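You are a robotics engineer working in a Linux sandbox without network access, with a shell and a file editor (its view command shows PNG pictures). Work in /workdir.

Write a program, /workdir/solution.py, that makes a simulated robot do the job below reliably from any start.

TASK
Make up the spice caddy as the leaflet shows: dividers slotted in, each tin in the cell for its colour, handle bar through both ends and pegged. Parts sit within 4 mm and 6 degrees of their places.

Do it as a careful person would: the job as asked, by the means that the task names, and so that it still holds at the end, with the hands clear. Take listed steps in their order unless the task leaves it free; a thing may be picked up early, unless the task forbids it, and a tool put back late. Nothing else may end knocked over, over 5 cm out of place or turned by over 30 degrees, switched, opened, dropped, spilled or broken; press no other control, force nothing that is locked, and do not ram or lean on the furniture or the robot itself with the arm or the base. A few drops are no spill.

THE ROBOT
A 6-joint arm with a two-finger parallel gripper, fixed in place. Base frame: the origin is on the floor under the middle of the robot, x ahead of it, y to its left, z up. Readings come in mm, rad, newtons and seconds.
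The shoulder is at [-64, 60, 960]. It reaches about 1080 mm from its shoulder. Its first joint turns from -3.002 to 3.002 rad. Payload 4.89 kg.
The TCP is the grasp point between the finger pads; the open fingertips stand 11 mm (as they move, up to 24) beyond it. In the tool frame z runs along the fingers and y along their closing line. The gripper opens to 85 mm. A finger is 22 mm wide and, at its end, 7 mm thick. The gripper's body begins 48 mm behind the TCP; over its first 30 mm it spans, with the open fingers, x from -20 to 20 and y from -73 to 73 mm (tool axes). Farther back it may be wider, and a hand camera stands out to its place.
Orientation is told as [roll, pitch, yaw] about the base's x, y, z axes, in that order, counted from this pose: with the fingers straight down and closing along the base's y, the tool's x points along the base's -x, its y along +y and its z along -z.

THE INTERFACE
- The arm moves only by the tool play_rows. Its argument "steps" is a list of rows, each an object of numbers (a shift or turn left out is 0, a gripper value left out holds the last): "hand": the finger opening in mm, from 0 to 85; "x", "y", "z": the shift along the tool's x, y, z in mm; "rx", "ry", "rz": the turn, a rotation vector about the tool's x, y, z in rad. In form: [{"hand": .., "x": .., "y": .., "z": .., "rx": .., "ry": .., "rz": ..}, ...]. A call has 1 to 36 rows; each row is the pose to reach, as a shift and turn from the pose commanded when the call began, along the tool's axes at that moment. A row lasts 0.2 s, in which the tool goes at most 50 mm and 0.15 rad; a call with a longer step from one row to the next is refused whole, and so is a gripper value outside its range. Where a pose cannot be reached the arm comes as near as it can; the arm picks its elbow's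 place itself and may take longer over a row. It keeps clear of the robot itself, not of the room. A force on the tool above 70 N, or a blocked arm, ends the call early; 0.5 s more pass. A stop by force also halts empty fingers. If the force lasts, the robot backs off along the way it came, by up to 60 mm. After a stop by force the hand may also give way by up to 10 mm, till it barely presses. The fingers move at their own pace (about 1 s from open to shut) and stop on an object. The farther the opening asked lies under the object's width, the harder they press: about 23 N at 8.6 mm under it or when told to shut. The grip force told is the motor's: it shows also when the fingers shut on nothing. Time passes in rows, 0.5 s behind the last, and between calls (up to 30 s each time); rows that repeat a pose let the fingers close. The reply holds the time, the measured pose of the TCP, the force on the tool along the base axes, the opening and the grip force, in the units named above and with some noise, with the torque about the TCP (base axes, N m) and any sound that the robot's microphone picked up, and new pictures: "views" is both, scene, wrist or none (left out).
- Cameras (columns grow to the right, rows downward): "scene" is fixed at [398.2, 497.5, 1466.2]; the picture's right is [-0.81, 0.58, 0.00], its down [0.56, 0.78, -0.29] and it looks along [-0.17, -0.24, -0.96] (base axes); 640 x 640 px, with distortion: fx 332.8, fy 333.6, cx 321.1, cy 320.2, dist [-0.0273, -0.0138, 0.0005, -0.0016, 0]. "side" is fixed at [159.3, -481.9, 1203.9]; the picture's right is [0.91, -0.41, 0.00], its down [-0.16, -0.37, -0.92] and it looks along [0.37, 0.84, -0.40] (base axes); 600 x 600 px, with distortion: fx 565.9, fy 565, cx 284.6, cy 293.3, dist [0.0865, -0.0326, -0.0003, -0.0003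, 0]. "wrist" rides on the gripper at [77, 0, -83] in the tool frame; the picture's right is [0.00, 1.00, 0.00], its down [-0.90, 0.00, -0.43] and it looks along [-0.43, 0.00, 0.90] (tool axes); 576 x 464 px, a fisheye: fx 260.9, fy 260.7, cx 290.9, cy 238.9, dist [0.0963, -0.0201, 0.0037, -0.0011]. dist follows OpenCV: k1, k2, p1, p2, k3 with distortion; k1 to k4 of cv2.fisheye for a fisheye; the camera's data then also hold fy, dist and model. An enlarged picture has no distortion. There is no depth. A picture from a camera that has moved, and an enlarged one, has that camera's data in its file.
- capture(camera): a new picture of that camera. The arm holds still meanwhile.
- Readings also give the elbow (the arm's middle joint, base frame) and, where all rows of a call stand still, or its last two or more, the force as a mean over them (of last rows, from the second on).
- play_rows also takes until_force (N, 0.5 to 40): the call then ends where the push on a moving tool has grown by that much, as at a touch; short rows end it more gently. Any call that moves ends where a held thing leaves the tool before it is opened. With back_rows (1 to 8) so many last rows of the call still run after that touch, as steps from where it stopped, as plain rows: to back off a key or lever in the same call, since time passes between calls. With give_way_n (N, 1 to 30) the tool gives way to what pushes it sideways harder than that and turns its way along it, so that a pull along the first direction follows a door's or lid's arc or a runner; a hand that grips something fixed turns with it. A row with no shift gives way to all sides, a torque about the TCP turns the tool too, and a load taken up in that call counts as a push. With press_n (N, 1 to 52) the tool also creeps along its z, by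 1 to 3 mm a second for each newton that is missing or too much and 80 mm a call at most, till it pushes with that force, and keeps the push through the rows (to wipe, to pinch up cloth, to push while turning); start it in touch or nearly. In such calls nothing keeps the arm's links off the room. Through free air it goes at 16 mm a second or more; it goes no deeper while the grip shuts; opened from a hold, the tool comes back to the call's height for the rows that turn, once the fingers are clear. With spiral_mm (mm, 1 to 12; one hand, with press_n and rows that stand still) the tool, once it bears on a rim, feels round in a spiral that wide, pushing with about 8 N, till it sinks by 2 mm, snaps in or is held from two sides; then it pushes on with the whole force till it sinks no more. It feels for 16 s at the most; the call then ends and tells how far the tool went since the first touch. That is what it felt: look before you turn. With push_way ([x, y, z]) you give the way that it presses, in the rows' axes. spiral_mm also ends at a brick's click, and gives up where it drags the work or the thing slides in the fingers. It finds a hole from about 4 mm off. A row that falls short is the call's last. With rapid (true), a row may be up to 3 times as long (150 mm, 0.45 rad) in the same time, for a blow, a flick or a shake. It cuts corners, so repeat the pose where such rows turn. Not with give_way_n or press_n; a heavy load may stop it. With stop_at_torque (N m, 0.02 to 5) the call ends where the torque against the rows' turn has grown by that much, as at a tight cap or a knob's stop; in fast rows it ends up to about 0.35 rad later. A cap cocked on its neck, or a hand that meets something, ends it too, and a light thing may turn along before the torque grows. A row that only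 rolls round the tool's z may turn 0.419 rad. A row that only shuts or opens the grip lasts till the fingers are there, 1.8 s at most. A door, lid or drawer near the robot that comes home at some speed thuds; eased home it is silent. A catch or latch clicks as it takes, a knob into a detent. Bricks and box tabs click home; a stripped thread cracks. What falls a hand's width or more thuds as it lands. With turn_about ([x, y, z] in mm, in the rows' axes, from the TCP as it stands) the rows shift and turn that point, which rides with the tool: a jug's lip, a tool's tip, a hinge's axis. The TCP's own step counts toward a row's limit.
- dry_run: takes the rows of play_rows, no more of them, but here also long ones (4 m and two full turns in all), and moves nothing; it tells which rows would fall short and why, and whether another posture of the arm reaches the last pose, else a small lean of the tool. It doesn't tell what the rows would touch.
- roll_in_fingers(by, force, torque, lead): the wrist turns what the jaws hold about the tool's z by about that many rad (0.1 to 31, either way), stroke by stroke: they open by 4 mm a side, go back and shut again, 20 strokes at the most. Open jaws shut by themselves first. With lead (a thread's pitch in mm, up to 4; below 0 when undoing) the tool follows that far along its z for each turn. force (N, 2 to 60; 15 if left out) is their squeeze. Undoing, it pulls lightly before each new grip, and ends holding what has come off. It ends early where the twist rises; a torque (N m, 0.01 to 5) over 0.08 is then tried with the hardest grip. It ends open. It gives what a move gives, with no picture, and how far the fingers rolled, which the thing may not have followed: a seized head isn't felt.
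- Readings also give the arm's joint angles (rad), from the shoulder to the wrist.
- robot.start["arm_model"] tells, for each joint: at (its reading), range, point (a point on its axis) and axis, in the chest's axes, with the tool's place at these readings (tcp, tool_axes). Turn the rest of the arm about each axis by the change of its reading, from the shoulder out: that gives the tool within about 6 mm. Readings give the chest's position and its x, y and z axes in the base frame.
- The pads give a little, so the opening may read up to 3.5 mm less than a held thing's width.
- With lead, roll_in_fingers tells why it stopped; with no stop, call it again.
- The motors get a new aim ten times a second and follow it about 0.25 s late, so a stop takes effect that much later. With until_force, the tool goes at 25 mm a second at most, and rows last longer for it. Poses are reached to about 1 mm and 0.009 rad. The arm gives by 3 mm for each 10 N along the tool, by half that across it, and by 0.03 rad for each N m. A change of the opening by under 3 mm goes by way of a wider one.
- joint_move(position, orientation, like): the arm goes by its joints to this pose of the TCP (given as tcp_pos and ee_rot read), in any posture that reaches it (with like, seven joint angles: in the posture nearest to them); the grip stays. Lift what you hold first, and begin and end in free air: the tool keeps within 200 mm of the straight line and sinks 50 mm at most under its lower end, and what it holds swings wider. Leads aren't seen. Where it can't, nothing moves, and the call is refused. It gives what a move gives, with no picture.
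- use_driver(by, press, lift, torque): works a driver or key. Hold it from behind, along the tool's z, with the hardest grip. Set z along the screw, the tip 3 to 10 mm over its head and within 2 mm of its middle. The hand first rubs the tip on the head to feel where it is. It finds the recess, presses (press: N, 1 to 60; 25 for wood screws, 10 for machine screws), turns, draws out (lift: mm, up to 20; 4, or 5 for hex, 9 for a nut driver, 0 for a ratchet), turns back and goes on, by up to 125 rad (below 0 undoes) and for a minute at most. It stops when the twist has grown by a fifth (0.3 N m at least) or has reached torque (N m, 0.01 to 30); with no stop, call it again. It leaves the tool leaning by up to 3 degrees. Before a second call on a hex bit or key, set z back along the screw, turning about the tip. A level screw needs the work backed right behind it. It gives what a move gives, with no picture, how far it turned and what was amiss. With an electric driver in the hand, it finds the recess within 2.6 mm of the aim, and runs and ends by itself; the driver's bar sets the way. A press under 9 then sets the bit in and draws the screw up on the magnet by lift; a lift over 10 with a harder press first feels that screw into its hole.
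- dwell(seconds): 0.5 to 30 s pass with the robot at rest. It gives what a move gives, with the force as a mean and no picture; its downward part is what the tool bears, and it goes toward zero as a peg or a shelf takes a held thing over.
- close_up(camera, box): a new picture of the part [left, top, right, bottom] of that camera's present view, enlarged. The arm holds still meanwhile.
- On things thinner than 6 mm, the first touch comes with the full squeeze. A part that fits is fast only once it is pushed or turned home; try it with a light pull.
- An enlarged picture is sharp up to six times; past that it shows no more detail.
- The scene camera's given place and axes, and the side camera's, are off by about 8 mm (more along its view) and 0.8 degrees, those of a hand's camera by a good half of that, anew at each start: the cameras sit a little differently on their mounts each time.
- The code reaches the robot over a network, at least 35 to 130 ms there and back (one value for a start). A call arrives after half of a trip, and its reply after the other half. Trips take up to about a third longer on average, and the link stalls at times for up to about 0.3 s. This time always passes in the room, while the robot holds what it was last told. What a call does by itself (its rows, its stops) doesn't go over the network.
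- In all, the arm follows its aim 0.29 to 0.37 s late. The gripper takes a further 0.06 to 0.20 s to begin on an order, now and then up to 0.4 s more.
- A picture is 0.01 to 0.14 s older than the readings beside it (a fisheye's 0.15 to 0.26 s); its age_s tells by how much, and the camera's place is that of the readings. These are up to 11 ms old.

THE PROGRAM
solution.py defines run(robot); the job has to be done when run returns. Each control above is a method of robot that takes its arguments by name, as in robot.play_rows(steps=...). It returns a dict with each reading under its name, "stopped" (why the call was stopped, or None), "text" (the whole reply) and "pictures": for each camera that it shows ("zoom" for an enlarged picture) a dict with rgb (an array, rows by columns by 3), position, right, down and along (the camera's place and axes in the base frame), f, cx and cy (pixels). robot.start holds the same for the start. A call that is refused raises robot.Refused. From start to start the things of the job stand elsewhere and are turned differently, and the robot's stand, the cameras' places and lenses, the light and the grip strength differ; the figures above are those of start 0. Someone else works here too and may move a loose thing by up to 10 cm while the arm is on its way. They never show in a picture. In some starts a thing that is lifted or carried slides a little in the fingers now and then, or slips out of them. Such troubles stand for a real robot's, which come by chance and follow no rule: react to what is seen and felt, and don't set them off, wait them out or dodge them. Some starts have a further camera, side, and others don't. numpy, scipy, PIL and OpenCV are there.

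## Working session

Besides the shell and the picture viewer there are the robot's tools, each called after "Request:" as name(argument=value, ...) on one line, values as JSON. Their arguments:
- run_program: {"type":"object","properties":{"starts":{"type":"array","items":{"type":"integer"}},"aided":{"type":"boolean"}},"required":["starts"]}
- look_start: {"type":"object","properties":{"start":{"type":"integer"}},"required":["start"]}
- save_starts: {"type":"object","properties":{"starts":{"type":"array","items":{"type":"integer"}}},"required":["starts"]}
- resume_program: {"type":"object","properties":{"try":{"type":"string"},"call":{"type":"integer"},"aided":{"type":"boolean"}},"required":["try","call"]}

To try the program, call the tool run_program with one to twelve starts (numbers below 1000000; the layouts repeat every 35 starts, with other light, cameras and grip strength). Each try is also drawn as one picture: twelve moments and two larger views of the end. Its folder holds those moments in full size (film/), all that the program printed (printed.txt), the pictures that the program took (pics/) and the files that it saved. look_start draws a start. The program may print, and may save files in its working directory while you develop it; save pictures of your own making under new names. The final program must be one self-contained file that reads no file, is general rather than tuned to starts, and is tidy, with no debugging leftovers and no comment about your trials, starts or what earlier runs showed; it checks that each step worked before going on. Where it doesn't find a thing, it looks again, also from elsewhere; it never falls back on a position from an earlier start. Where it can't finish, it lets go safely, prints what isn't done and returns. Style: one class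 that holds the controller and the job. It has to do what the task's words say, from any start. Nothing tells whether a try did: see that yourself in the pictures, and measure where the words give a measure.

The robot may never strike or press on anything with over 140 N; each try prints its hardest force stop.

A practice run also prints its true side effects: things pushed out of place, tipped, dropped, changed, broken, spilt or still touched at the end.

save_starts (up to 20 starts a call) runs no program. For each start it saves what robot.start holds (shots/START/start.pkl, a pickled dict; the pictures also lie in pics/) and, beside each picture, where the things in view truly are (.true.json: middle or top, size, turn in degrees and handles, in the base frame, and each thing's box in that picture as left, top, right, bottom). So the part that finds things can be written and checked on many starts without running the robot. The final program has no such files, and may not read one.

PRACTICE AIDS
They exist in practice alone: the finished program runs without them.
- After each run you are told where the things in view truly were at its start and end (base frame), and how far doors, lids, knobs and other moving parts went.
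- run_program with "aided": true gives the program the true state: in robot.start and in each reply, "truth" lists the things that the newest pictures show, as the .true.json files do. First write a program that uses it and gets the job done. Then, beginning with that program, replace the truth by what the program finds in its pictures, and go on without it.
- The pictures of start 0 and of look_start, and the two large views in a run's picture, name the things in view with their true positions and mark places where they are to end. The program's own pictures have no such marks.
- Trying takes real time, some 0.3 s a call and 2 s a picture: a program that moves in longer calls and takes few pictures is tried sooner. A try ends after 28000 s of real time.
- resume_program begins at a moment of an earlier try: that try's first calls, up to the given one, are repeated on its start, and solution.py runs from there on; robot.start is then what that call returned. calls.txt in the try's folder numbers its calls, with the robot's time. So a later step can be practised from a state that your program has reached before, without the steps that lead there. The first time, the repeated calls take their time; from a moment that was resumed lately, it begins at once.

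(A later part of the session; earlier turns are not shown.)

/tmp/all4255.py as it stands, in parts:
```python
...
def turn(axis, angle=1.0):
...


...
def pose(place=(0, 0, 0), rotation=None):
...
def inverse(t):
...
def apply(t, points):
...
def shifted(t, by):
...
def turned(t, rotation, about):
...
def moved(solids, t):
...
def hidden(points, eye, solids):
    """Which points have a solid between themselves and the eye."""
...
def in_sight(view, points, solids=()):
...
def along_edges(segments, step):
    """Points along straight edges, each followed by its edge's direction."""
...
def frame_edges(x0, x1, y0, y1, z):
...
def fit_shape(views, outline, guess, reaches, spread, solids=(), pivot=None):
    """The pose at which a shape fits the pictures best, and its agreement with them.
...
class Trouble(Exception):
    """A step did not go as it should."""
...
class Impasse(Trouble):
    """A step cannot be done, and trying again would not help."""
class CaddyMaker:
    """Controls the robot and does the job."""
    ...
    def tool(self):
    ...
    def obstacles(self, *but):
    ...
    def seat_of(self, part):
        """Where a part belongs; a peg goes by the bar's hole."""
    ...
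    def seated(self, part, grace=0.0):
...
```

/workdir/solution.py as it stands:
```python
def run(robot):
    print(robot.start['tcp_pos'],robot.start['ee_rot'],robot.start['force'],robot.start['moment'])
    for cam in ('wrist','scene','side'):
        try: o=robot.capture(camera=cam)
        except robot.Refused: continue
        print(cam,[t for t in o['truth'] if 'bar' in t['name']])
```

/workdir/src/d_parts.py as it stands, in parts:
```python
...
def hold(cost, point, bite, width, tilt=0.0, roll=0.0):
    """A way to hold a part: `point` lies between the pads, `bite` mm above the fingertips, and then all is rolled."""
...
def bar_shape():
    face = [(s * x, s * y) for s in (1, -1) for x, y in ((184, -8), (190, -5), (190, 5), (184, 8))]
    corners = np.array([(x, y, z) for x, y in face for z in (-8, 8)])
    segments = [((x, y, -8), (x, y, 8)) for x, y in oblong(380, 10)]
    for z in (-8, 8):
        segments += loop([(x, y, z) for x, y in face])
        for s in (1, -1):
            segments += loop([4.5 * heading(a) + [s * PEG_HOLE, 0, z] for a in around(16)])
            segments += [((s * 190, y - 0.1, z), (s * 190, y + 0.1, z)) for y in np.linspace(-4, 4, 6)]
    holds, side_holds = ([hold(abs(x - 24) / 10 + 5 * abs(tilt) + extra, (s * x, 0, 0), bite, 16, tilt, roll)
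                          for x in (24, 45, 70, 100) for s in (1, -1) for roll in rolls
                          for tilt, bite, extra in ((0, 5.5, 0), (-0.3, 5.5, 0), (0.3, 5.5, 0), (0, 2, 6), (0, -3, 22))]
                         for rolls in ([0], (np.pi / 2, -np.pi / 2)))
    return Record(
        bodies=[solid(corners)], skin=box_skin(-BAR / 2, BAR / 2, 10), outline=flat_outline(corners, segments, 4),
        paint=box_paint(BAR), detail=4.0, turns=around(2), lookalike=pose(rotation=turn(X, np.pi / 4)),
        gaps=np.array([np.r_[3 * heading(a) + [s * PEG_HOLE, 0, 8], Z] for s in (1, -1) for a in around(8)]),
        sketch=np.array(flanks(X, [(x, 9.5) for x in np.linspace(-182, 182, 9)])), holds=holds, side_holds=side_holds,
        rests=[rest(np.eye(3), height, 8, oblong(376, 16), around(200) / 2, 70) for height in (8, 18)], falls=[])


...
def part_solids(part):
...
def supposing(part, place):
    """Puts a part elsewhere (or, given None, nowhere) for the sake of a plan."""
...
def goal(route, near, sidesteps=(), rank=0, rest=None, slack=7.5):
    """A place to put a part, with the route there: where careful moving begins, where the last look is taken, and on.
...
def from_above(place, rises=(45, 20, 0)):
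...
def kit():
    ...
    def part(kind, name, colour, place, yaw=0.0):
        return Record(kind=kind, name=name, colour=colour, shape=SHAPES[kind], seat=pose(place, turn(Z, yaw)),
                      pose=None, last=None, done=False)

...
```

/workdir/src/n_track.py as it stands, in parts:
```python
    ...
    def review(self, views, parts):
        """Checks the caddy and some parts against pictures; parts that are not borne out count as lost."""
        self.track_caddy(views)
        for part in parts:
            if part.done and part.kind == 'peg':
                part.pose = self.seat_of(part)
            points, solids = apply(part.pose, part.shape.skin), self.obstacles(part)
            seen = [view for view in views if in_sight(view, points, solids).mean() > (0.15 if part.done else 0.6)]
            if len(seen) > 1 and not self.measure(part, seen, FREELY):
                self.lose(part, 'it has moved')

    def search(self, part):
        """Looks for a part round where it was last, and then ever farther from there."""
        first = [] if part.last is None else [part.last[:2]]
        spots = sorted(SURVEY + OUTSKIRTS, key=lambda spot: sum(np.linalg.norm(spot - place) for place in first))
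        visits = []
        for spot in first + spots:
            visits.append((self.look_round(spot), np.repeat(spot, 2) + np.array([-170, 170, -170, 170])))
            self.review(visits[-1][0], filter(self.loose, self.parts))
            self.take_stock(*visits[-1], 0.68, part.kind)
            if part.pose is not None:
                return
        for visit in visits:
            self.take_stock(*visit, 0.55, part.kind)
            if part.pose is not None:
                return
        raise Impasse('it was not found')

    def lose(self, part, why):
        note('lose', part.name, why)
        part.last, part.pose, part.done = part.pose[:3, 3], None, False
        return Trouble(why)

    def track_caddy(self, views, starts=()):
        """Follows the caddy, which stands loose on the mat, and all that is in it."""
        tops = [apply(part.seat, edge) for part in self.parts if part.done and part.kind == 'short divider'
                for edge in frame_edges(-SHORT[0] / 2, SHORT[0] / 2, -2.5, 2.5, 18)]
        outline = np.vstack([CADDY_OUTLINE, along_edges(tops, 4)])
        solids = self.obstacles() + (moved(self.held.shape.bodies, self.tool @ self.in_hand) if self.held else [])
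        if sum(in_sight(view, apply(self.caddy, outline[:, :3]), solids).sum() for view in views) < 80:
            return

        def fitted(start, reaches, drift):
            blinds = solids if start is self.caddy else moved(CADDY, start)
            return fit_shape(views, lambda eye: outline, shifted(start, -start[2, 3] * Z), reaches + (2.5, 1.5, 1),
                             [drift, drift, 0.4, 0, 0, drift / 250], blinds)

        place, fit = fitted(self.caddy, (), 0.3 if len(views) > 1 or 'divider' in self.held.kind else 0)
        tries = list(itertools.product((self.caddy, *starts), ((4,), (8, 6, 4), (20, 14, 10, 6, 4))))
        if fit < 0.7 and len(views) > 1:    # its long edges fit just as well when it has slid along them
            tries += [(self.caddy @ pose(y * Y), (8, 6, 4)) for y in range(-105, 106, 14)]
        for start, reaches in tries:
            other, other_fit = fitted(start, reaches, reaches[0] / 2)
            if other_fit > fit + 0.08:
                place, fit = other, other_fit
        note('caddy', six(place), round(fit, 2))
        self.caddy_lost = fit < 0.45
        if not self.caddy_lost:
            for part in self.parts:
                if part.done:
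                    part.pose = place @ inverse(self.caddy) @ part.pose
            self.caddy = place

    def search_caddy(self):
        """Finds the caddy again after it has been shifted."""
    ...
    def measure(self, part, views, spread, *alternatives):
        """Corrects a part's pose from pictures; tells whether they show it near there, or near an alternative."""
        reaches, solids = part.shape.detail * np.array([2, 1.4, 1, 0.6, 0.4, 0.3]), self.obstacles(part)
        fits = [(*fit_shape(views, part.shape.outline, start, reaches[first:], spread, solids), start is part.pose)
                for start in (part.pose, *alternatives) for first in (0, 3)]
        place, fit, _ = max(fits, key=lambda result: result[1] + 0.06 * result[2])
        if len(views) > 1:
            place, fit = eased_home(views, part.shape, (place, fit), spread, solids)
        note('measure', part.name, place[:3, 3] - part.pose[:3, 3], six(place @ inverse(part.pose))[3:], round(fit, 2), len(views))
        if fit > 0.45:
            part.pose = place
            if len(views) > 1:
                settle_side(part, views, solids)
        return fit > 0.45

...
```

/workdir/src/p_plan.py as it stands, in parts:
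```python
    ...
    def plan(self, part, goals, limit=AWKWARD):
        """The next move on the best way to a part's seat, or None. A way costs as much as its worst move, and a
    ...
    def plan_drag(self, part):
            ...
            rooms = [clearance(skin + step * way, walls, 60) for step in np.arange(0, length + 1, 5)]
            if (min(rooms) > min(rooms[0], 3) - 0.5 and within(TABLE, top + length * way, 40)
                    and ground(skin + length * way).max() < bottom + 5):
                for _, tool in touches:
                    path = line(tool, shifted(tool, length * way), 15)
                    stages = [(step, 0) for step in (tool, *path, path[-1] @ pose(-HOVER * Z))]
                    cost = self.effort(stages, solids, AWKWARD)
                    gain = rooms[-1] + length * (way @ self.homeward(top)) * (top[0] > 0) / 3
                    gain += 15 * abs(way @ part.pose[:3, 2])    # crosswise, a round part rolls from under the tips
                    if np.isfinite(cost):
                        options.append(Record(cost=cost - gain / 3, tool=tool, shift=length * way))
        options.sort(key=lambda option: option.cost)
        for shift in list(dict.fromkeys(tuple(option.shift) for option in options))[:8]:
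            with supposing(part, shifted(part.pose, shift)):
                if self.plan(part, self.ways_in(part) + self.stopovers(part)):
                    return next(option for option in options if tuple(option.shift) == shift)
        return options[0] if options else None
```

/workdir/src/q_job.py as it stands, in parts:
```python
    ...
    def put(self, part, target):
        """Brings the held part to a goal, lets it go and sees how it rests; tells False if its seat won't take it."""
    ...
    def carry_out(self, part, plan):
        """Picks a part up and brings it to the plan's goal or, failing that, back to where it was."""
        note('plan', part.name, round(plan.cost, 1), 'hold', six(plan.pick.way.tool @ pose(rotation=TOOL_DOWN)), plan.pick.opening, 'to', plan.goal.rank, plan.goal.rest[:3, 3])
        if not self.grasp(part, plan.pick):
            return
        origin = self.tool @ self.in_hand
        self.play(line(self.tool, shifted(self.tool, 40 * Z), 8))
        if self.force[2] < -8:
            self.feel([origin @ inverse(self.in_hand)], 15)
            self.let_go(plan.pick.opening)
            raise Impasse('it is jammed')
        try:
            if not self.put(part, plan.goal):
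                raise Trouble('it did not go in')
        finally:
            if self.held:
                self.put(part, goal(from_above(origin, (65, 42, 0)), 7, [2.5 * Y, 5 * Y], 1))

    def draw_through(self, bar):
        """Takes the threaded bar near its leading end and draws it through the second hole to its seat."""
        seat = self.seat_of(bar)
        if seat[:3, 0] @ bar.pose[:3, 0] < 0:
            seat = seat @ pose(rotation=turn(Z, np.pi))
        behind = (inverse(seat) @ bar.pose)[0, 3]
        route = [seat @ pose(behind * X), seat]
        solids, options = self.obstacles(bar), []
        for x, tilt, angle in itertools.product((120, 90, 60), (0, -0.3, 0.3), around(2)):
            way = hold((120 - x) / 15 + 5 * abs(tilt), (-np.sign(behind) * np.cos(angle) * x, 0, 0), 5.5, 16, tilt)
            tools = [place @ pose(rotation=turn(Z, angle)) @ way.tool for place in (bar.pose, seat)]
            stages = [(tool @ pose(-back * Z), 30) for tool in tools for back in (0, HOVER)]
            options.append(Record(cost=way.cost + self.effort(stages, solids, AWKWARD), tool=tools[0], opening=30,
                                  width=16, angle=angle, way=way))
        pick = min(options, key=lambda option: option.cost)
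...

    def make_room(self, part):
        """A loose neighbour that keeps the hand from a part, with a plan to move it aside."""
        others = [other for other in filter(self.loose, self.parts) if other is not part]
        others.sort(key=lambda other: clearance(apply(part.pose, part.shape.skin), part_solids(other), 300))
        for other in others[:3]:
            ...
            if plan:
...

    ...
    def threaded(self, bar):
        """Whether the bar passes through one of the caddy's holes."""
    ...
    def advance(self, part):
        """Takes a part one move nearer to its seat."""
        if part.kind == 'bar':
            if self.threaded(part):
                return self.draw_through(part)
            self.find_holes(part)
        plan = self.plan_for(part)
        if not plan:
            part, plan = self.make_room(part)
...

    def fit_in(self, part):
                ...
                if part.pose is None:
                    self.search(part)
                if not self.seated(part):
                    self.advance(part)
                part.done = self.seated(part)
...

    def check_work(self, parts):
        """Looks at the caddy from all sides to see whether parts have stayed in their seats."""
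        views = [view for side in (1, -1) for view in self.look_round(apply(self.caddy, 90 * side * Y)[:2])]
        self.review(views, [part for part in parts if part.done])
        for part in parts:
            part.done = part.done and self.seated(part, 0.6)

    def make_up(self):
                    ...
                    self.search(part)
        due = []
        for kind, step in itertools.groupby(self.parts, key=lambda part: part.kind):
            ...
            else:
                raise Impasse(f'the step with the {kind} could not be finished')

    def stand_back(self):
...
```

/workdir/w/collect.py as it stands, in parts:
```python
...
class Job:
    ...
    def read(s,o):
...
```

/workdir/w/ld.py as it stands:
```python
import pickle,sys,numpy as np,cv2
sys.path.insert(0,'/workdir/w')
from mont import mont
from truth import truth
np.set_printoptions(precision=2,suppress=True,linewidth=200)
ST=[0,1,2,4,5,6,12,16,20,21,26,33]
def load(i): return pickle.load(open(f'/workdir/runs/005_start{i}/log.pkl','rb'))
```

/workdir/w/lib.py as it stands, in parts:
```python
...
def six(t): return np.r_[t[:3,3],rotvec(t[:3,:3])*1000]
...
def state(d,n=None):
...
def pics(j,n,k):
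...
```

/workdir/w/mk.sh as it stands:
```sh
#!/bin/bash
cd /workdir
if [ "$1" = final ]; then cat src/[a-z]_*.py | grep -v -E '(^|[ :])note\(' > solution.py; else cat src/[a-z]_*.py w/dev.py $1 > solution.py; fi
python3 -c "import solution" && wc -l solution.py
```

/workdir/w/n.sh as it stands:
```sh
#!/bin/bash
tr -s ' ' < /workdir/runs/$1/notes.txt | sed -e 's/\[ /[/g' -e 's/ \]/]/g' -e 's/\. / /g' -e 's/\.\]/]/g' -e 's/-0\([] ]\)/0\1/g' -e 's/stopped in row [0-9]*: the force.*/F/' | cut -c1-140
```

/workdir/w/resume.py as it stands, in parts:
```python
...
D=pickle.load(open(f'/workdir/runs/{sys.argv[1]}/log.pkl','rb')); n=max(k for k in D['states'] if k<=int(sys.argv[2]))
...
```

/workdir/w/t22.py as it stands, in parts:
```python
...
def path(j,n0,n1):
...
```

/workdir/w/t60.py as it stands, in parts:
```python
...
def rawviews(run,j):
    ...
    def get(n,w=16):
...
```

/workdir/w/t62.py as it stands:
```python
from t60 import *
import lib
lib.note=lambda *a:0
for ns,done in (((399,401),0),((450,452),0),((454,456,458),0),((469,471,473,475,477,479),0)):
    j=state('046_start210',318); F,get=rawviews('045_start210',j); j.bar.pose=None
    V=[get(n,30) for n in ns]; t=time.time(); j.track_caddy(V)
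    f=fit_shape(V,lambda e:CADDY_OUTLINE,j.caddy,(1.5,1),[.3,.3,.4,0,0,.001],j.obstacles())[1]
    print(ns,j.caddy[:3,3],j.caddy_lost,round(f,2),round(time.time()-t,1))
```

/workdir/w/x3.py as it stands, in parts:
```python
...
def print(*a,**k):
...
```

```bash
cd /workdir; python3 - <<'E'
def sub(f,a,b,n=1):
    s=open(f).read(); assert s.count(a)==n,(f,a,s.count(a)); open(f,'w').write(s.replace(a,b))
sub('src/n_track.py',"""        tries = list(itertools.product((self.caddy, *starts), ((4,), (8, 6, 4), (20, 14, 10, 6, 4))))
        if fit < 0.7 and len(views) > 1:    # its long edges fit just as well when it has slid along them
            tries += [(self.caddy @ pose(y * Y), (8, 6, 4)) for y in range(-105, 106, 14)]
        for start, reaches in tries:
""","""        for start, reaches in itertools.product((self.caddy, *starts), ((4,), (8, 6, 4), (20, 14, 10, 6, 4))):
""")
E
cat > w/t63.py <<'E'
from t60 import *
import lib
j=state('046_start210',318); F,get=rawviews('045_start210',j); j.bar.pose=None
j.look_round=lambda s:[get(n,30) for n in (454,456,458)]
j.search_caddy(); j.bar.pose=j.seat_of(j.bar); j.bar.done=True
V=[get(n,30) for n in (469,471,473,475,477,479)]
ps=[p for p in j.parts if p.kind in('tin','bar')]
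lib.note=lambda *a:0
j.review(V,ps)
for p in ps: print(p.name, None if p.pose is None else (six(inverse(j.seat_of(p))@p.pose)[:3],(p.pose[:2,2]*57),j.seated(p,.6)))
lib.note=print
for n in F:
    if 480<=n<=600:
        v=get(n); 
        if v.tool[2,3]<260: print(n,v.file[:3],v.tool[:3,3].round(),(v.tool[:3,2]*100).round())
E
cd w; python3 t63.py | tr -s ' ' | sed 's/\. / /g;s/\.\]/]/g;s/\[ /[/g;s/array//g'
```

```text
caddy [0.8 34.6 -0.1 -0 -0 4.6] 0.61
black tin (([1 , -2.5, -0.5]), ([-0.4, 0.5]), np.True_)
green tin (([1.5, -1.6, -0.2]), ([0.2, 0 ]), np.True_)
pink tin (([0.7, -1.2, -0 ]), ([0.4, 0.3]), np.True_)
white tin (([0.5, -1.6, -0.3]), ([0.4, 0.1]), np.True_)
blue tin (([0.8, 0.1, 0 ]), ([0.2, -0.3]), np.True_)
red tin (([0.1, -1.9, 0 ]), ([0.8, 0.1]), np.True_)
yellow tin (([0.6, -1.5, 0.2]), ([0.8, -0.3]), np.True_)
purple tin (([1.9, -0.4, -0.1]), ([0.5, -0.2]), np.True_)
orange tin (([1.5, -0.1, 0 ]), ([0.7, -0 ]), np.True_)
teal tin (([-0.3, -1.1, 0.1]), ([0.7, -0.3]), np.True_)
handle bar (([22.1, 0.2, -0.8]), ([-0.1, 0 ]), np.False_)
481 530 [-1 102 228] [1 -0 -100]
489 538 [2 -40 235] [-0 -0 -100]
496 545 [1 -39 234] [-0 0 -100]
502 551 [-1 -62 228] [3 -1 -100]
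508 557 [2 -71 228] [0 -0 -100]
522 572 [0 71 227] [0 -0 -100]
529 580 [29 150 168] [2 -2 -100]
543 595 [32 170 169] [-1 -1 -100]
560 613 [30 168 169] [-1 -2 -100]
577 631 [30 169 168] [-1 -2 -100]
594 649 [18 150 168] [13 25 -96]
```

```bash
cd /workdir; python3 - <<'E'
def sub(f,a,b,n=1):
    s=open(f).read(); assert s.count(a)==n,(f,a,s.count(a)); open(f,'w').write(s.replace(a,b))
f='src/n_track.py'; s=open(f).read()
a=s.index('    def track_caddy('); b=s.index("        place, fit = fitted(self.caddy, ()")
s=s[:a]+'''    def track_caddy(self, views, starts=()):
        """Follows the caddy, which stands loose on the mat, and all that is in it."""
        def visible(eye):
            return outline[~hidden(outline[:, :3], eye, filled)]

        def fitted(start, reaches, drift):
            return fit_shape(views, visible, shifted(start, -start[2, 3] * Z), reaches + (2.5, 1.5, 1),
                             [drift, drift, 0.4, 0, 0, drift / 250], solids)

        tops = [apply(part.seat, edge) for part in self.parts if part.done and part.kind == 'short divider'
                for edge in frame_edges(-SHORT[0] / 2, SHORT[0] / 2, -2.5, 2.5, 18)]
        outline = np.vstack([CADDY_OUTLINE, along_edges(tops, 4)])
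        filled = CADDY + [body for part in self.parts if part.done for body in moved(part.shape.bodies, part.seat)]
        solids = self.bench + [body for part in filter(self.loose, self.parts) for body in part_solids(part)]
        points, blinds = apply(self.caddy, outline[:, :3]), solids + moved(filled, self.caddy)
        if sum(in_sight(view, points, blinds).sum() for view in views) < 80:
            return
'''+s[b:]
open(f,'w').write(s)
sub(f,"        self.caddy_lost = fit < 0.45\n","""        self.caddy_lost = fit < (0.45 if starts or len(views) == 1 else 0.72)   # slid lengthways, much of it still fits
""")
sub(f,"""        self.track_caddy(views)
        for part in parts:
""","""        self.track_caddy(views)
        if self.caddy_lost:
            self.search_caddy()
        for part in parts:
""")
sub(f,"""        visits = []
""","""        visits, part.sought = [], True
""")
sub(f,"""    def lose(self, part, why):
""",'''    def round_up(self):
        """Searches once for each part that has gone missing, as it may lie in the hand's way."""
        for part in self.parts:
            if part.pose is None and not part.sought:
                with suppress(Impasse):
                    self.search(part)

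    def lose(self, part, why):
''')
sub(f,"part.last, part.pose, part.done = part.pose[:3, 3], None, False","part.last, part.pose, part.done, part.sought = part.pose[:3, 3], None, False, False")
sub('src/d_parts.py',"pose=None, last=None, done=False)","pose=None, last=None, sought=False, done=False)")
sub('src/d_parts.py',"""hold(abs(x - 24) / 10 + 5 * abs(tilt) + extra, (s * x, 0, 0), bite, 16, tilt, roll)
                          for x in (24, 45, 70, 100) for s""","""hold(sag + 5 * abs(tilt) + extra, (s * x, 0, 0), bite, 16, tilt, roll)
                          for x, sag in ((24, 0), (45, 4), (70, 21), (100, 24)) for s""")
f='src/p_plan.py'
sub(f,"""        if part.kind == 'bar':
            return [goal([seat @ pose(side * back * X) for back in (385, 358, 153)], 25, [3 * Z, 2 * Y])
                    for side in (1, -1)]
        if part.kind == 'tin':
            return [goal(from_above(seat, (110, 90, 45, 0)), 22, [3 * X, 3 * Y])]
""","""        if part.kind == 'bar':              # it creeps into the hole, so that a miss does not shove the caddy
            backs = (385, 358, *np.arange(354, 339, -1.5), 153)
            return [goal([seat @ pose(side * back * X) for back in backs], 25, [3 * Z, 2 * Y]) for side in (1, -1)]
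        if part.kind == 'tin':              # one that stands in its cell already is only eased over
            rises = (12, 10, 0) if gap(part.pose, seat)[0] < 8 else (110, 90, 45, 0)
            return [goal(from_above(seat, rises), 22, [3 * X, 3 * Y])]
""")
sub(f,"""            with supposing(part, shifted(part.pose, shift)):
""","""            crosswise = shift - (shift @ part.pose[:3, 2]) * part.pose[:3, 2]
            with supposing(part, shifted(part.pose, shift - (part.kind in ('tin', 'peg')) * crosswise / 2)):
""")
sub(f,"# crosswise, a round part rolls from under the tips","# crosswise, a round part rolls and goes half as far")
f='src/q_job.py'
sub(f,"shifted(self.tool, 40 * Z), 8))","shifted(self.tool, min(40, gap(origin, plan.goal.route[0])[0]) * Z), 8))")
sub(f,"""                raise Trouble('it did not go in')
        finally:
            if self.held:
                self.put(part, goal(from_above(origin, (65, 42, 0)), 7, [2.5 * Y, 5 * Y], 1))
""","""                raise Trouble('it did not go in')
        finally:
            if self.held:
                self.put(part, goal(from_above(origin, (65, 42, 0)), 7, [2.5 * Y, 5 * Y], 1))
                self.caddy_lost = True      # the tries may have shifted it
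""")
sub(f,"""        route = [seat @ pose(behind * X), seat]
""","""        creep = [np.sign(behind) * x for x in np.arange(48, 33, -1.5) if x < abs(behind)]
        route = [seat @ pose(x * X) for x in (behind, *creep, 0)]
""")
sub(f,"""filter(self.loose, self.parts) if other is not part]
""","""filter(self.loose, self.parts)
                  if other is not part and not (other is self.bar and self.threaded(other))]
""")
sub(f,"""                    self.search(part)
                if not self.seated(part):""","""                    self.search(part)
                self.round_up()
                if not self.seated(part):""")
sub(f,"""        for part in self.parts:
            if part.pose is None:
                with suppress(Impasse):
                    self.search(part)
        due = []""","        due = []")
sub(f,"""            else:
                raise Impasse(f'the step""","""            if not all(part.done for part in due if part.kind == kind):
                raise Impasse(f'the step""")
E
cd w; python3 t62.py; python3 t63.py | head -1; cat x3.py resume.py
```

```text
(399, 401) [ 0.1 -0.3 -0. ] True 0.67 0.2
(450, 452) [ 0.1 -0.3 -0. ] True 0.4 0.3
(454, 456, 458) [ 0.1 -0.3 -0. ] True 0.45 0.5
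(469, 471, 473, 475, 477, 479) [ 0.1 -0.3 -0. ] True 0.44 0.9
caddy [ 0.7 34.6  0.  -0.   0.   4.8] 0.81
import builtins as _bi
_INJ=[None]; _RNG=[None]; _P={'tin':.35,'short divider':.6,'long divider':.6,'bar':.6,'peg':.6}; _CNT={}
_gr=CaddyMaker.grasp
def _grasp(self,part,pick):
    if _RNG[0] is None: _RNG[0]=np.random.default_rng(int(abs(self.mount[0,3])*1e6))
    _INJ[0]=None; ok=_gr(self,part,pick)
    if ok and _RNG[0].random()<_P[part.kind] and _CNT.get(part.name,0)<1 and not (part.kind=='bar' and self.threaded(part)):
        _INJ[0]=[int(_RNG[0].integers(3,10)),self.bite]; _CNT[part.name]=1
    return ok
CaddyMaker.grasp=_grasp
def _play_rows(s,**kw):
    hit=False
    if _INJ[0] and 'until_force' not in kw:
        k,b=_INJ[0]; rows=kw['steps']
        if k<len(rows):
            kw=dict(steps=rows[:k]+[dict(r,hand=min(85,b+8)) for r in (rows+rows[-1:])[k:k+2]]); _INJ[0]=None; hit=True; note('INJECT',k)
        else: _INJ[0][0]-=len(rows)
    o=s.r.play_rows(**kw)
    if hit: o=dict(o,stopped='left the tool')
    _LOG.append(('play_rows',kw,_strip(o))); return o
Logged.play_rows=_play_rows
_fi=CaddyMaker.fit_in
def _fit_in(self,part):
    _fi(self,part)
    if not part.done: note('FAILED',part.name); _bi.print('FAILED',part.name); part.done=part.kind!='bar' and not self.held; part.pose=pose((0,3000,0)) if part.pose is None else part.pose
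CaddyMaker.fit_in=_fit_in
def print(*a,**k):
    if 'file' in k or 'slipped' not in str(a[0]): _bi.print(*a,**k)
import sys,pickle,zlib,base64,os
D=pickle.load(open(f'/workdir/runs/{sys.argv[1]}/log.pkl','rb')); n=max(k for k in D['states'] if k<=int(sys.argv[2]))
open('/tmp/res.py','w').write('_RESUME=%r\n'%base64.b64encode(zlib.compress(pickle.dumps(D['states'][n])))+(open(sys.argv[3]).read() if len(sys.argv)>3 else ''))
os.system('/workdir/w/mk.sh /tmp/res.py'); print('resume at call',n)
```

```bash
cd /workdir/w; cat > x4.py <<'E'
_N=[0]
_gr=CaddyMaker.grasp
def _grasp(self,part,pick):
    ok=_gr(self,part,pick); _N[0]+=ok; return ok
CaddyMaker.grasp=_grasp
_ch=CaddyMaker.check_hold; _BAD=[None]
def _check(self):
    v=_ch(self)
    if self.held.kind=='bar' and self.tool[2,3]>140 and _BAD[0] in (None,_N[0]):
        if _BAD[0] is None: _BAD[0]=_N[0]; _BAD.append(pose(11*Z)@self.in_hand)
        self.in_hand=_BAD[1]
    return v
CaddyMaker.check_hold=_check
_cw=CaddyMaker.check_work; _ONCE=[]
def _check_work(self,parts):
    if self.bar.done and not _ONCE:
        _ONCE.append(1)
        for p in self.parts:
            if p.colour in('pink','black'): p.seat=shifted(p.seat,3.9*Y*(1 if p.colour=='pink' else -1))
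    _cw(self,parts)
CaddyMaker.check_work=_check_work
E
python3 resume.py 046_start210 318 x4.py
```

```text
2018 solution.py
resume at call 314
```

Request:
resume_program(try="046_start210", call=318, aided=true)

```text
start 210: the program ran to its end; ended at 1276 s after 274 calls; force stops 0; side effects: none; picture: runs/048_start210/film.png
truly, at the start (base frame, mm): short divider middle [430.0, 602.0, 768.0], turned 0.0 degrees; short divider middle [430.0, 648.0, 768.0], turned 0.0 degrees; short divider middle [430.0, 158.0, 768.0], turned 0.0 degrees; short divider middle [430.0, 112.0, 768.0], turned 0.0 degrees; long divider middle [440.0, 380.0, 768.0], turned -90.0 degrees; black spice tin middle [622.0, 768.0, 780.0], turned 169.0 degrees; green spice tin middle [386.0, -46.0, 761.0], turned 6.0 degrees; pink spice tin middle [647.0, 583.0, 790.0], turned 30.0 degrees; white spice tin middle [670.0, -7.0, 780.0], turned 172.0 degrees; blue spice tin middle [639.0, 150.0, 790.0], turned -97.0 degrees; red spice tin middle [455.0, -11.0, 780.0], turned 133.0 degrees; yellow spice tin middle [741.0, 682.0, 780.0], turned -48.0 degrees; purple spice tin middle [715.0, 97.0, 780.0], turned 94.0 degrees; orange spice tin middle [334.0, 722.0, 780.0], turned -105.0 degrees; teal spice tin middle [673.0, 433.0, 790.0], turned -88.0 degrees; handle bar middle [340.0, 369.0, 748.0], turned 87.0 degrees
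truly, at the end (base frame, mm): short divider middle [560.0, 409.0, 786.0], turned 0.0 degrees; short divider middle [560.0, 467.0, 786.0], turned 180.0 degrees; short divider middle [560.0, 351.0, 786.0], turned 0.0 degrees; short divider middle [560.0, 293.0, 786.0], turned 0.0 degrees; long divider middle [560.0, 380.0, 786.0], turned -90.0 degrees; black spice tin middle [590.0, 496.0, 808.0], turned -158.0 degrees; green spice tin middle [591.0, 439.0, 808.0], turned -160.0 degrees; pink spice tin middle [591.0, 379.0, 808.0], turned 66.0 degrees; white spice tin middle [591.0, 321.0, 808.0], turned -128.0 degrees; blue spice tin middle [590.0, 264.0, 808.0], turned -19.0 degrees; red spice tin middle [530.0, 495.0, 808.0], turned -143.0 degrees; yellow spice tin middle [530.0, 438.0, 808.0], turned -36.0 degrees; purple spice tin middle [530.0, 380.0, 808.0], turned 149.0 degrees; orange spice tin middle [531.0, 322.0, 808.0], turned -120.0 degrees; teal spice tin middle [530.0, 263.0, 808.0], turned -173.0 degrees; handle bar middle [561.0, 380.0, 889.0], turned -90.0 degrees
handle bar: it did not go in
black tin: no way to take it was found
pink tin: no way to take it was found
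black tin: no way to take it was found
pink tin: no way to take it was found
black tin: no way to take it was found
pink tin: no way to take it was found
black tin: no way to take it was found
pink tin: no way to take it was found
black tin: no way to take it was found
pink tin: no way to take it was found
Not in place: black tin, pink tin, blue tin
calls 274 real 892 cpu 459
```

```bash
cd /workdir/w; ./n.sh 048_start210 | grep -E 'plan|guide|TROUB|draw|caddy|STOP' | awk '/caddy/{k=$3$4; if (k==last) next; last=k} {print}' | cut -c1-100 | awk '!/caddy/ || $NF<0.8 || NR%4==0' | head -60
```

```text
[40] plan handle bar 22.6 hold [24 0 27.3 0 0 0] 32 to 1 [-172 0 18]
[48] guide [-0.1 -0.3 0.7 0.2 2.6 -0.2] [0 -0.1 -0.6] True
[50] guide [0.1 -0.1 -1.6 0 2.4 -0.3] [-0.3 0.5 0.1] False
[57] plan handle bar 1.4 hold [24 0 18.8 0 0 0] 32 to 0 [0 -153.3 140.3]
[67] guide [0.6 0.2 -0.1 0.9 -0.4 -2.7] [0.5 -0.1 -1.5] True
[70] guide [196.6 -0.1 0.4 0.6 -0.3 -2.7] [-0.3 -1.4 -0.8] False
[71] guide [196.5 -0.1 0.2 0.6 -2.3 -2.7] [-0.4 -0.9 -0.4] False
[75] guide [-0.6 0.3 -0.1 0.6 -0.8 -2.7] [0.5 0.2 -0.3] True
[78] guide [196.5 0.4 -0.2 0.6 -2.4 -2.5] [-0.1 0 -1.2] False
[79] guide [196.5 0.3 -0.3 0.6 -2.4 -4.5] [-0.5 0 -1.8] False
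[83] guide [-0.5 0.4 -0.2 0.9 -0.5 -2.7] [-0.3 0.4 -0.9] True
[86] guide [196.8 -0.2 3.4 0.5 -0.3 -2.6] [-0.6 -0.5 -1.2] False
[87] guide [196.7 -0.1 3.3 0.5 -0.3 -4.6] [0.8 -1.5 0] False
[91] guide [0.2 -0.4 -0.5 0.9 -0.7 -2.4] [-0.5 0.6 -0.5] True
[94] guide [196.7 -0.3 -2.7 0.9 -2.8 6.5] [0 -0.5 -0.3] False
[95] guide [196.7 -0.2 -2.9 0.9 -2.8 6.5] [0.8 -1.2 0.5] False
[99] guide [-0.2 -0.1 0.2 0.7 -1 5.8] [0 0.2 -0.4] True
[102] guide [196.5 2.3 0.3 0.7 -0.8 6.1] [0.6 -0.6 -1.1] False
[103] guide [196.5 2.1 0.3 0.7 -0.8 6.1] [-0.4 -1.1 -1] False
[107] guide [-0.5 0.1 0.7 1.8 -0.7 0.2] [0.4 -0.7 0] True
[110] guide [196.6 -2 0.1 0.6 -2.4 -3.3] [-0.6 -0.5 -0.9] False
[111] guide [196.7 -2.1 0.1 0.6 -0.4 -3.3] [0.7 -0.3 -1.2] False
[116] guide [0.2 0.1 -0.1 0.7 -0.8 0.3] [0.5 0.4 -1.4] True
[118] guide [0.3 -0.1 -1.6 -1.2 3.9 -0.7] [-0.5 1.1 1] True
[121] TROUBLE handle bar it did not go in
[131] plan handle bar 1.4 hold [24 0 18.8 0 0 0] 32 to 0 [0 -153.3 140]
[141] guide [0 -0.1 -0.9 -0.7 -1.3 -1.7] [0.1 0.3 -1.4] True
[144] guide [15.8 0.1 -0.1 1.5 2.7 -0.2] [-0.8 1.4 -5.2] False
[145] guide [1.9 -0.3 -0.6 1.5 0.7 -2.2] [0.9 -1.4 -9.1] False
[146] guide [1.3 -0.2 -0.1 1.5 -1.3 -1.2] [-0.2 -4 -8.3] True
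[153] draw 154.69800144774752 0.07075524438730497
[158] guide [0.2 0.4 -0.5 -1.8 -3.6 0.7] [0.4 0.5 -0.1] True
[173] caddy [-0.2 -0.2 0.3 0 0 0] 0.85
[173] TROUBLE black tin no way to take it was found
[173] TROUBLE pink tin no way to take it was found
[185] TROUBLE black tin no way to take it was found
[185] TROUBLE pink tin no way to take it was found
[197] TROUBLE black tin no way to take it was found
[197] TROUBLE pink tin no way to take it was found
[197] plan right peg 4.4 hold [-4 0 19.3 0 0 0] 30 to 0 [0.5 -171.6 156.3]
[206] guide [-0.3 -0.5 0 -3.9 1.3 2.4] [-0.7 -0.8 -0.4] True
[209] guide [0 -0.6 24.7 2.1 -0.2 1.3] [0.3 -0.3 0.7] False
[210] guide [0.1 -0.5 24.7 2.2 -2.2 1.3] [-0.3 0.8 0.5] False
[214] plan left peg 8.2 hold [-4 0 19.3 0 0 0] 30 to 0 [0.9 170 155.6]
[223] guide [-0.2 0.3 0.1 1.7 2.6 0.2] [-0.1 0.8 -0.1] True
[226] guide [0.9 -0.1 0.4 -1.3 4.3 0.4] [0.5 0.3 0.6] False
[241] TROUBLE black tin no way to take it was found
[241] TROUBLE pink tin no way to take it was found
[241] draw -2.102343980837089 0.04809903612709798
[246] guide [-0.3 -0.3 -0.5 -1.9 -0.5 0.8] [0.4 0.2 -1.5] True
[261] TROUBLE black tin no way to take it was found
[261] TROUBLE pink tin no way to take it was found
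```

```bash
cd /workdir/w; ./n.sh 048_start210 | head -12 | cut -c1-100; ./n.sh 048_start210 | grep -E 'blue|seated. handle' | cut -c1-100; ./n.sh 046_start210 | grep -E 'peg' | head -5
```

```text
[12] caddy [0.2 -0.3 0.2 0 0 -0.1] 0.9
[12] measure short divider 1 [1 0 0.3] [3.4 -8.2 1.2] 0.86 6
[12] measure short divider 2 [0.7 0 0.1] [-0.1 -1.8 0.4] 0.84 6
[12] measure short divider 3 [0.8 0 0] [4.4 -2.6 0.2] 0.85 6
[12] measure short divider 4 [0.9 0 -0.1] [2.3 2.9 0.8] 0.84 6
[12] seated? short divider 1 [0.3 -0.3 0.3] [-0.5 -0.2]
[12] seated? short divider 2 [0.2 -0.3 -0.1] [-0.1 0.2]
[12] seated? short divider 3 [0.2 -0.3 -0.1] [-0.2 -0.1]
[12] seated? short divider 4 [0 0.3 -0.3] [0.1 -0.4]
[24] caddy [0 -0.3 0.3 0 0 0.3] 0.9
[24] measure long divider [0.3 0.4 0.4] [0.5 -1.8 -0.5] 0.94 6
[24] seated? long divider [0.1 -0.8 0.8] [-0.1 0.8]
[36] measure blue tin [-0.1 0 -0.1] [0 1.9 -3.1] 0.81 5
[36] seated? blue tin [0.1 0.5 0.1] [0.5 0.2]
[161] seated? handle bar [-1.1 -0.3 -0.5] [0.1 0.1]
[173] measure blue tin [0.5 0 -0.5] [9.8 -4.4 -0.1] 0.76 4
[173] seated? blue tin [0.6 0.5 -0.3] [0.3 -0.4]
[173] seated? handle bar [-0.8 -0.6 -1] [0 0]
[185] measure blue tin [-0.1 0 0] [-0.5 -3.1 0.4] 0.77 5
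[185] seated? blue tin [0.5 0.5 -0.3] [0.1 -0.3]
[185] seated? handle bar [-0.8 -0.5 -1] [0 0.2]
[197] measure blue tin [0.1 -0.1 -0.2] [-1.1 2.6 1.7] 0.76 5
[197] seated? blue tin [0.6 0.4 -0.5] [0.3 -0.3]
[197] seated? handle bar [-0.9 -0.6 -1] [-0.1 0.2]
[241] measure blue tin [1.4 1 0.9] [21.5 -42.8 8.6] 0.78 3
[241] seated? blue tin [2.1 1.4 0.4] [-2.2 -1.5]
[241] seated? handle bar [-2.1 -0.1 -1] [0 0.2]
[241] seated? handle bar [-2.1 -0.1 -1] [0 0.2]
[249] seated? handle bar [-0.6 -0.7 -0.4] [0 0.1]
[261] measure blue tin [0.7 0.2 -0.4] [9.1 -13.7 7.1] 0.6 4
[261] seated? blue tin [2.7 1.6 0] [-2.9 -2]
[261] seated? handle bar [-0.1 -0.8 -1] [-0.1 0]
[273] measure blue tin [0.1 0.1 -0.2] [2.7 0.4 3.1] 0.67 5
[273] seated? blue tin [2.8 1.7 -0.2] [-2.9 -2.2]
[273] seated? handle bar [-0.2 -0.9 -0.8] [0 0.4]
[51] found right peg [-47.9 -322 32.5] [0 0 1] 0.88 0.06 2
[51] found left peg [162 234.1 21.7] [0 0 1] 0.88 0.11 2
[332] measure right peg [0.1 -0.2 -0.7] [5.7 2.5 0] 0.88 3
[371] plan right peg 7.5 hold [-4 0 19.3 0 0 0] 30 to 0 [-0.3 -169.2 156.6]
[373] measure right peg [-0.3 0.1 0.1] [0.2 0.3 -0.4] 0.77 1
```

```bash
cd /workdir; python3 - <<'E'
def sub(f,a,b,n=1):
    s=open(f).read(); assert s.count(a)==n,(f,a,s.count(a)); open(f,'w').write(s.replace(a,b))
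sub('src/n_track.py',"""            if part.done and part.kind == 'peg':
                part.pose = self.seat_of(part)
            points, solids = apply(part.pose, part.shape.skin), self.obstacles(part)
            seen = [view for view in views if in_sight(view, points, solids).mean() > (0.15 if part.done else 0.6)]
            if len(seen) > 1 and not self.measure(part, seen, FREELY):
""","""            if part.done and part.kind == 'peg':
                part.pose = self.seat_of(part)
            seats = [self.seat_of(part)] if self.seated(part, 2) else []
            points, solids = apply(part.pose, part.shape.skin), self.obstacles(part)
            seen = [view for view in views if in_sight(view, points, solids).mean() > (0.15 if seats else 0.6)]
            if len(seen) > 1 and not self.measure(part, seen, FREELY, *seats):
""")
sub('src/q_job.py',"""[part for part in parts if part.done])
        for part in parts:
            part.done = part.done and self.seated(part, 0.6)""","""[part for part in parts if part.pose is not None])
        for part in parts:
            part.done = part.pose is not None and self.seated(part, 0.6)""")
E
cat > w/t64.py <<'E'
from lib import *
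import lib,sys
lib.note=lambda *a:0
for r in sorted(os.path.basename(d) for r in sys.argv[1:] for d in glob.glob(f'/workdir/runs/{r}*')):
    j=state(r); n=len(j.D['log']); V=pics(j,n,6); ps=j.parts[5:]
    for p in j.parts[-2:]: p.pose=j.seat_of(p); p.done=True
    it=iter((V[:3],V[3:])); j.look_round=lambda s:next(it); j.check_work(ps)
    E=[(round(np.linalg.norm((inverse(j.seat_of(p))@p.pose)[:2,3]),1),p.colour) for p in ps if p.pose is not None]
    print(r[4:],[p.name for p in ps if not p.done],*max(E),end=' | ')
E
cd w; python3 t64.py 044 046 048 039; sed -i 's/if self.bar.done and not _ONCE/if len(parts)==10 and not _ONCE/; s/_BAD=\[None\]/_BAD=[-1]/' x4.py; python3 resume.py 046_start210 318 x4.py
```

```text
start140 [] 1.7 black | start148 [] 1.7 purple | start149 [] 1.6 black | start154 [] 2.2 blue | start155 [] 1.8 teal | start156 [] 1.8 orange | start158 [] 1.8 yellow | start161 [] 2.0 black | start164 [] 2.9 white | start175 [] 1.8 green | start178 [] 1.6 white | start179 [] 2.2 purple | start180 [] 2.6 black | start186 [] 1.4 blue | start189 [] 2.2 yellow | start195 [] 2.2 teal | start210 [] 1.9 walnut | start215 [] 1.2 green | start210 ['black tin', 'pink tin'] 4.9 pink | 2019 solution.py
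resume at call 314
```

Request:
resume_program(try="046_start210", call=318, aided=true)

```text
start 210: the program ran to its end; ended at 832 s after 106 calls; force stops 0; side effects: none; picture: runs/049_start210/film.png
truly, at the start (base frame, mm): short divider middle [430.0, 602.0, 768.0], turned 0.0 degrees; short divider middle [430.0, 648.0, 768.0], turned 0.0 degrees; short divider middle [430.0, 158.0, 768.0], turned 0.0 degrees; short divider middle [430.0, 112.0, 768.0], turned 0.0 degrees; long divider middle [440.0, 380.0, 768.0], turned -90.0 degrees; black spice tin middle [622.0, 768.0, 780.0], turned 169.0 degrees; green spice tin middle [386.0, -46.0, 761.0], turned 6.0 degrees; pink spice tin middle [647.0, 583.0, 790.0], turned 30.0 degrees; white spice tin middle [670.0, -7.0, 780.0], turned 172.0 degrees; blue spice tin middle [639.0, 150.0, 790.0], turned -97.0 degrees; red spice tin middle [455.0, -11.0, 780.0], turned 133.0 degrees; yellow spice tin middle [741.0, 682.0, 780.0], turned -48.0 degrees; purple spice tin middle [715.0, 97.0, 780.0], turned 94.0 degrees; orange spice tin middle [334.0, 722.0, 780.0], turned -105.0 degrees; teal spice tin middle [673.0, 433.0, 790.0], turned -88.0 degrees; handle bar middle [340.0, 369.0, 748.0], turned 87.0 degrees
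truly, at the end (base frame, mm): short divider middle [560.0, 409.0, 786.0], turned 0.0 degrees; short divider middle [560.0, 467.0, 786.0], turned -180.0 degrees; short divider middle [560.0, 351.0, 786.0], turned 0.0 degrees; short divider middle [560.0, 293.0, 786.0], turned 0.0 degrees; long divider middle [559.0, 380.0, 786.0], turned -90.0 degrees; black spice tin middle [590.0, 491.0, 808.0], turned 28.0 degrees; green spice tin middle [590.0, 438.0, 808.0], turned 180.0 degrees; pink spice tin middle [590.0, 383.0, 808.0], turned 162.0 degrees; white spice tin middle [591.0, 321.0, 808.0], turned -128.0 degrees; blue spice tin middle [590.0, 264.0, 808.0], turned -19.0 degrees; red spice tin middle [530.0, 495.0, 808.0], turned -143.0 degrees; yellow spice tin middle [530.0, 438.0, 808.0], turned -36.0 degrees; purple spice tin middle [530.0, 380.0, 808.0], turned 149.0 degrees; orange spice tin middle [531.0, 322.0, 808.0], turned -120.0 degrees; teal spice tin middle [530.0, 263.0, 808.0], turned -173.0 degrees; handle bar middle [340.0, 369.0, 748.0], turned 87.0 degrees
Stopped: the step with the tin could not be finished
Not in place: black tin, handle bar, right peg, left peg
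calls 106 real 143 cpu 26
```

```bash
cd /workdir/w; ./n.sh 049_start210 | grep -E 'plan|TROUB|draw|STOP|(seated.|hand) (pink|black)|guide' | cut -c1-90 | head -30
```

```text
[36] seated? black tin [0.3 3.8 0.1] [0.3 -0.1]
[36] seated? pink tin [1 -4.6 0.5] [0.8 0]
[36] seated? black tin [1 3.6 -0.3] [-0.6 0.2]
[36] seated? pink tin [0.8 -4.6 -0.1] [0.5 0]
[36] seated? black tin [1 3.6 -0.3] [-0.6 0.2]
[36] plan black tin 8.3 hold [0 0 38 0 0 0] 52 to 0 [30 111.8 58.3]
[43] in hand black tin 0.28 slid [0 2.1] 0.12 43.7
[45] guide [-0.3 -0.4 -0.6 -1 -1.8 3.3] [-0.1 0.2 -1] True
[46] in hand black tin 0.0 slid [0 2] 0.0 43.7
[48] guide [-0.1 -0.2 0.1 -0.9 -2 3.1] [0.8 -0.7 0.6] False
[51] seated? black tin [0.4 -0.7 0.1] [0 0]
[51] seated? pink tin [0.8 -4.6 -0.2] [0.5 0]
[51] plan pink tin 0.3 hold [0 0 38 0 0 0] 60 to 0 [30 3.6 58.4]
[58] in hand pink tin 0.79 slid [-0.4 1.6] 0.53 44.0
[60] guide [-0.4 -0.2 0.2 5.1 -2.5 -0.9] [-0.9 -0.1 -1] True
[61] in hand pink tin 0.77 slid [0.1 14] 0.52 44.0
[63] guide [0.2 -0.4 0.3 -2 -2 0.6] [-0.6 -0.4 0.7] False
[66] seated? pink tin [0.4 -0.7 0.5] [0 -0.1]
[78] seated? black tin [0.4 -0.7 0.1] [0 0]
[78] seated? pink tin [0.4 -0.7 0.5] [0 -0.1]
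[78] seated? black tin [1.8 -2.1 -0.5] [-0.9 1.5]
[78] seated? pink tin [0.8 -0.3 -0.1] [0.5 0]
[78] plan green tin 6.7 hold [0 0 38 0 0 0] 60 to 0 [30 57.7 58.3]
[87] guide [-0.3 -0.4 0.3 3 3.8 2.7] [-0.1 0.4 -0.7] True
[90] guide [-0.1 -0.1 0.6 -4.1 0.6 2.5] [-0.5 0.3 0.7] False
[105] seated? black tin [1.8 -2.1 -0.5] [-0.9 1.5]
[105] seated? pink tin [0.8 -0.3 -0.1] [0.5 0]
[105] seated? black tin [2.9 -2.3 -0.5] [-2.5 1.6]
[105] seated? pink tin [0.8 -0.3 0] [0.4 0]
[105] STOPPED Traceback (most recent call last):
```

```bash
cd /workdir; grep -n -A16 "def measure" src/n_track.py | tail -9; python3 - <<'E'
def sub(f,a,b,n=1):
    s=open(f).read(); assert s.count(a)==n,(f,a,s.count(a)); open(f,'w').write(s.replace(a,b))
sub('src/n_track.py',"""        if fit > 0.45:
            part.pose = place
""","""        if part.kind == 'tin' and place[2, 2] > np.cos(0.09):   # it stands upright, and its lid shows best where
            place = turned(place, turn(np.cross(place[:3, 2], Z)), apply(place, 40 * Z))
        if fit > 0.45:
            part.pose = place
""")
E
cd w; python3 t64.py 044 046 039; cd ..; w/mk.sh
```

```text
137-        note('measure', part.name, place[:3, 3] - part.pose[:3, 3], six(place @ inverse(part.pose))[3:], round(fit, 2), len(views))
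138-        if fit > 0.45:
139-            part.pose = place
140-            if len(views) > 1:
141-                settle_side(part, views, solids)
142-        return fit > 0.45
143-
144-    def find_holes(self, bar):
145-        """Sees which faces of the bar have the peg holes, and rolls its pose to match."""
start140 [] 1.9 yellow | start148 [] 1.9 purple | start149 [] 1.6 white | start154 [] 2.0 white | start155 [] 1.7 teal | start156 [] 2.0 red | start158 [] 1.8 yellow | start161 [] 2.2 black | start164 [] 3.1 white | start175 [] 2.0 green | start178 [] 1.8 white | start179 [] 2.3 purple | start180 [] 2.7 black | start186 [] 1.7 blue | start189 [] 2.5 yellow | start195 [] 1.6 orange | start210 [] 1.9 walnut | start215 [] 1.5 green | 1999 solution.py
```

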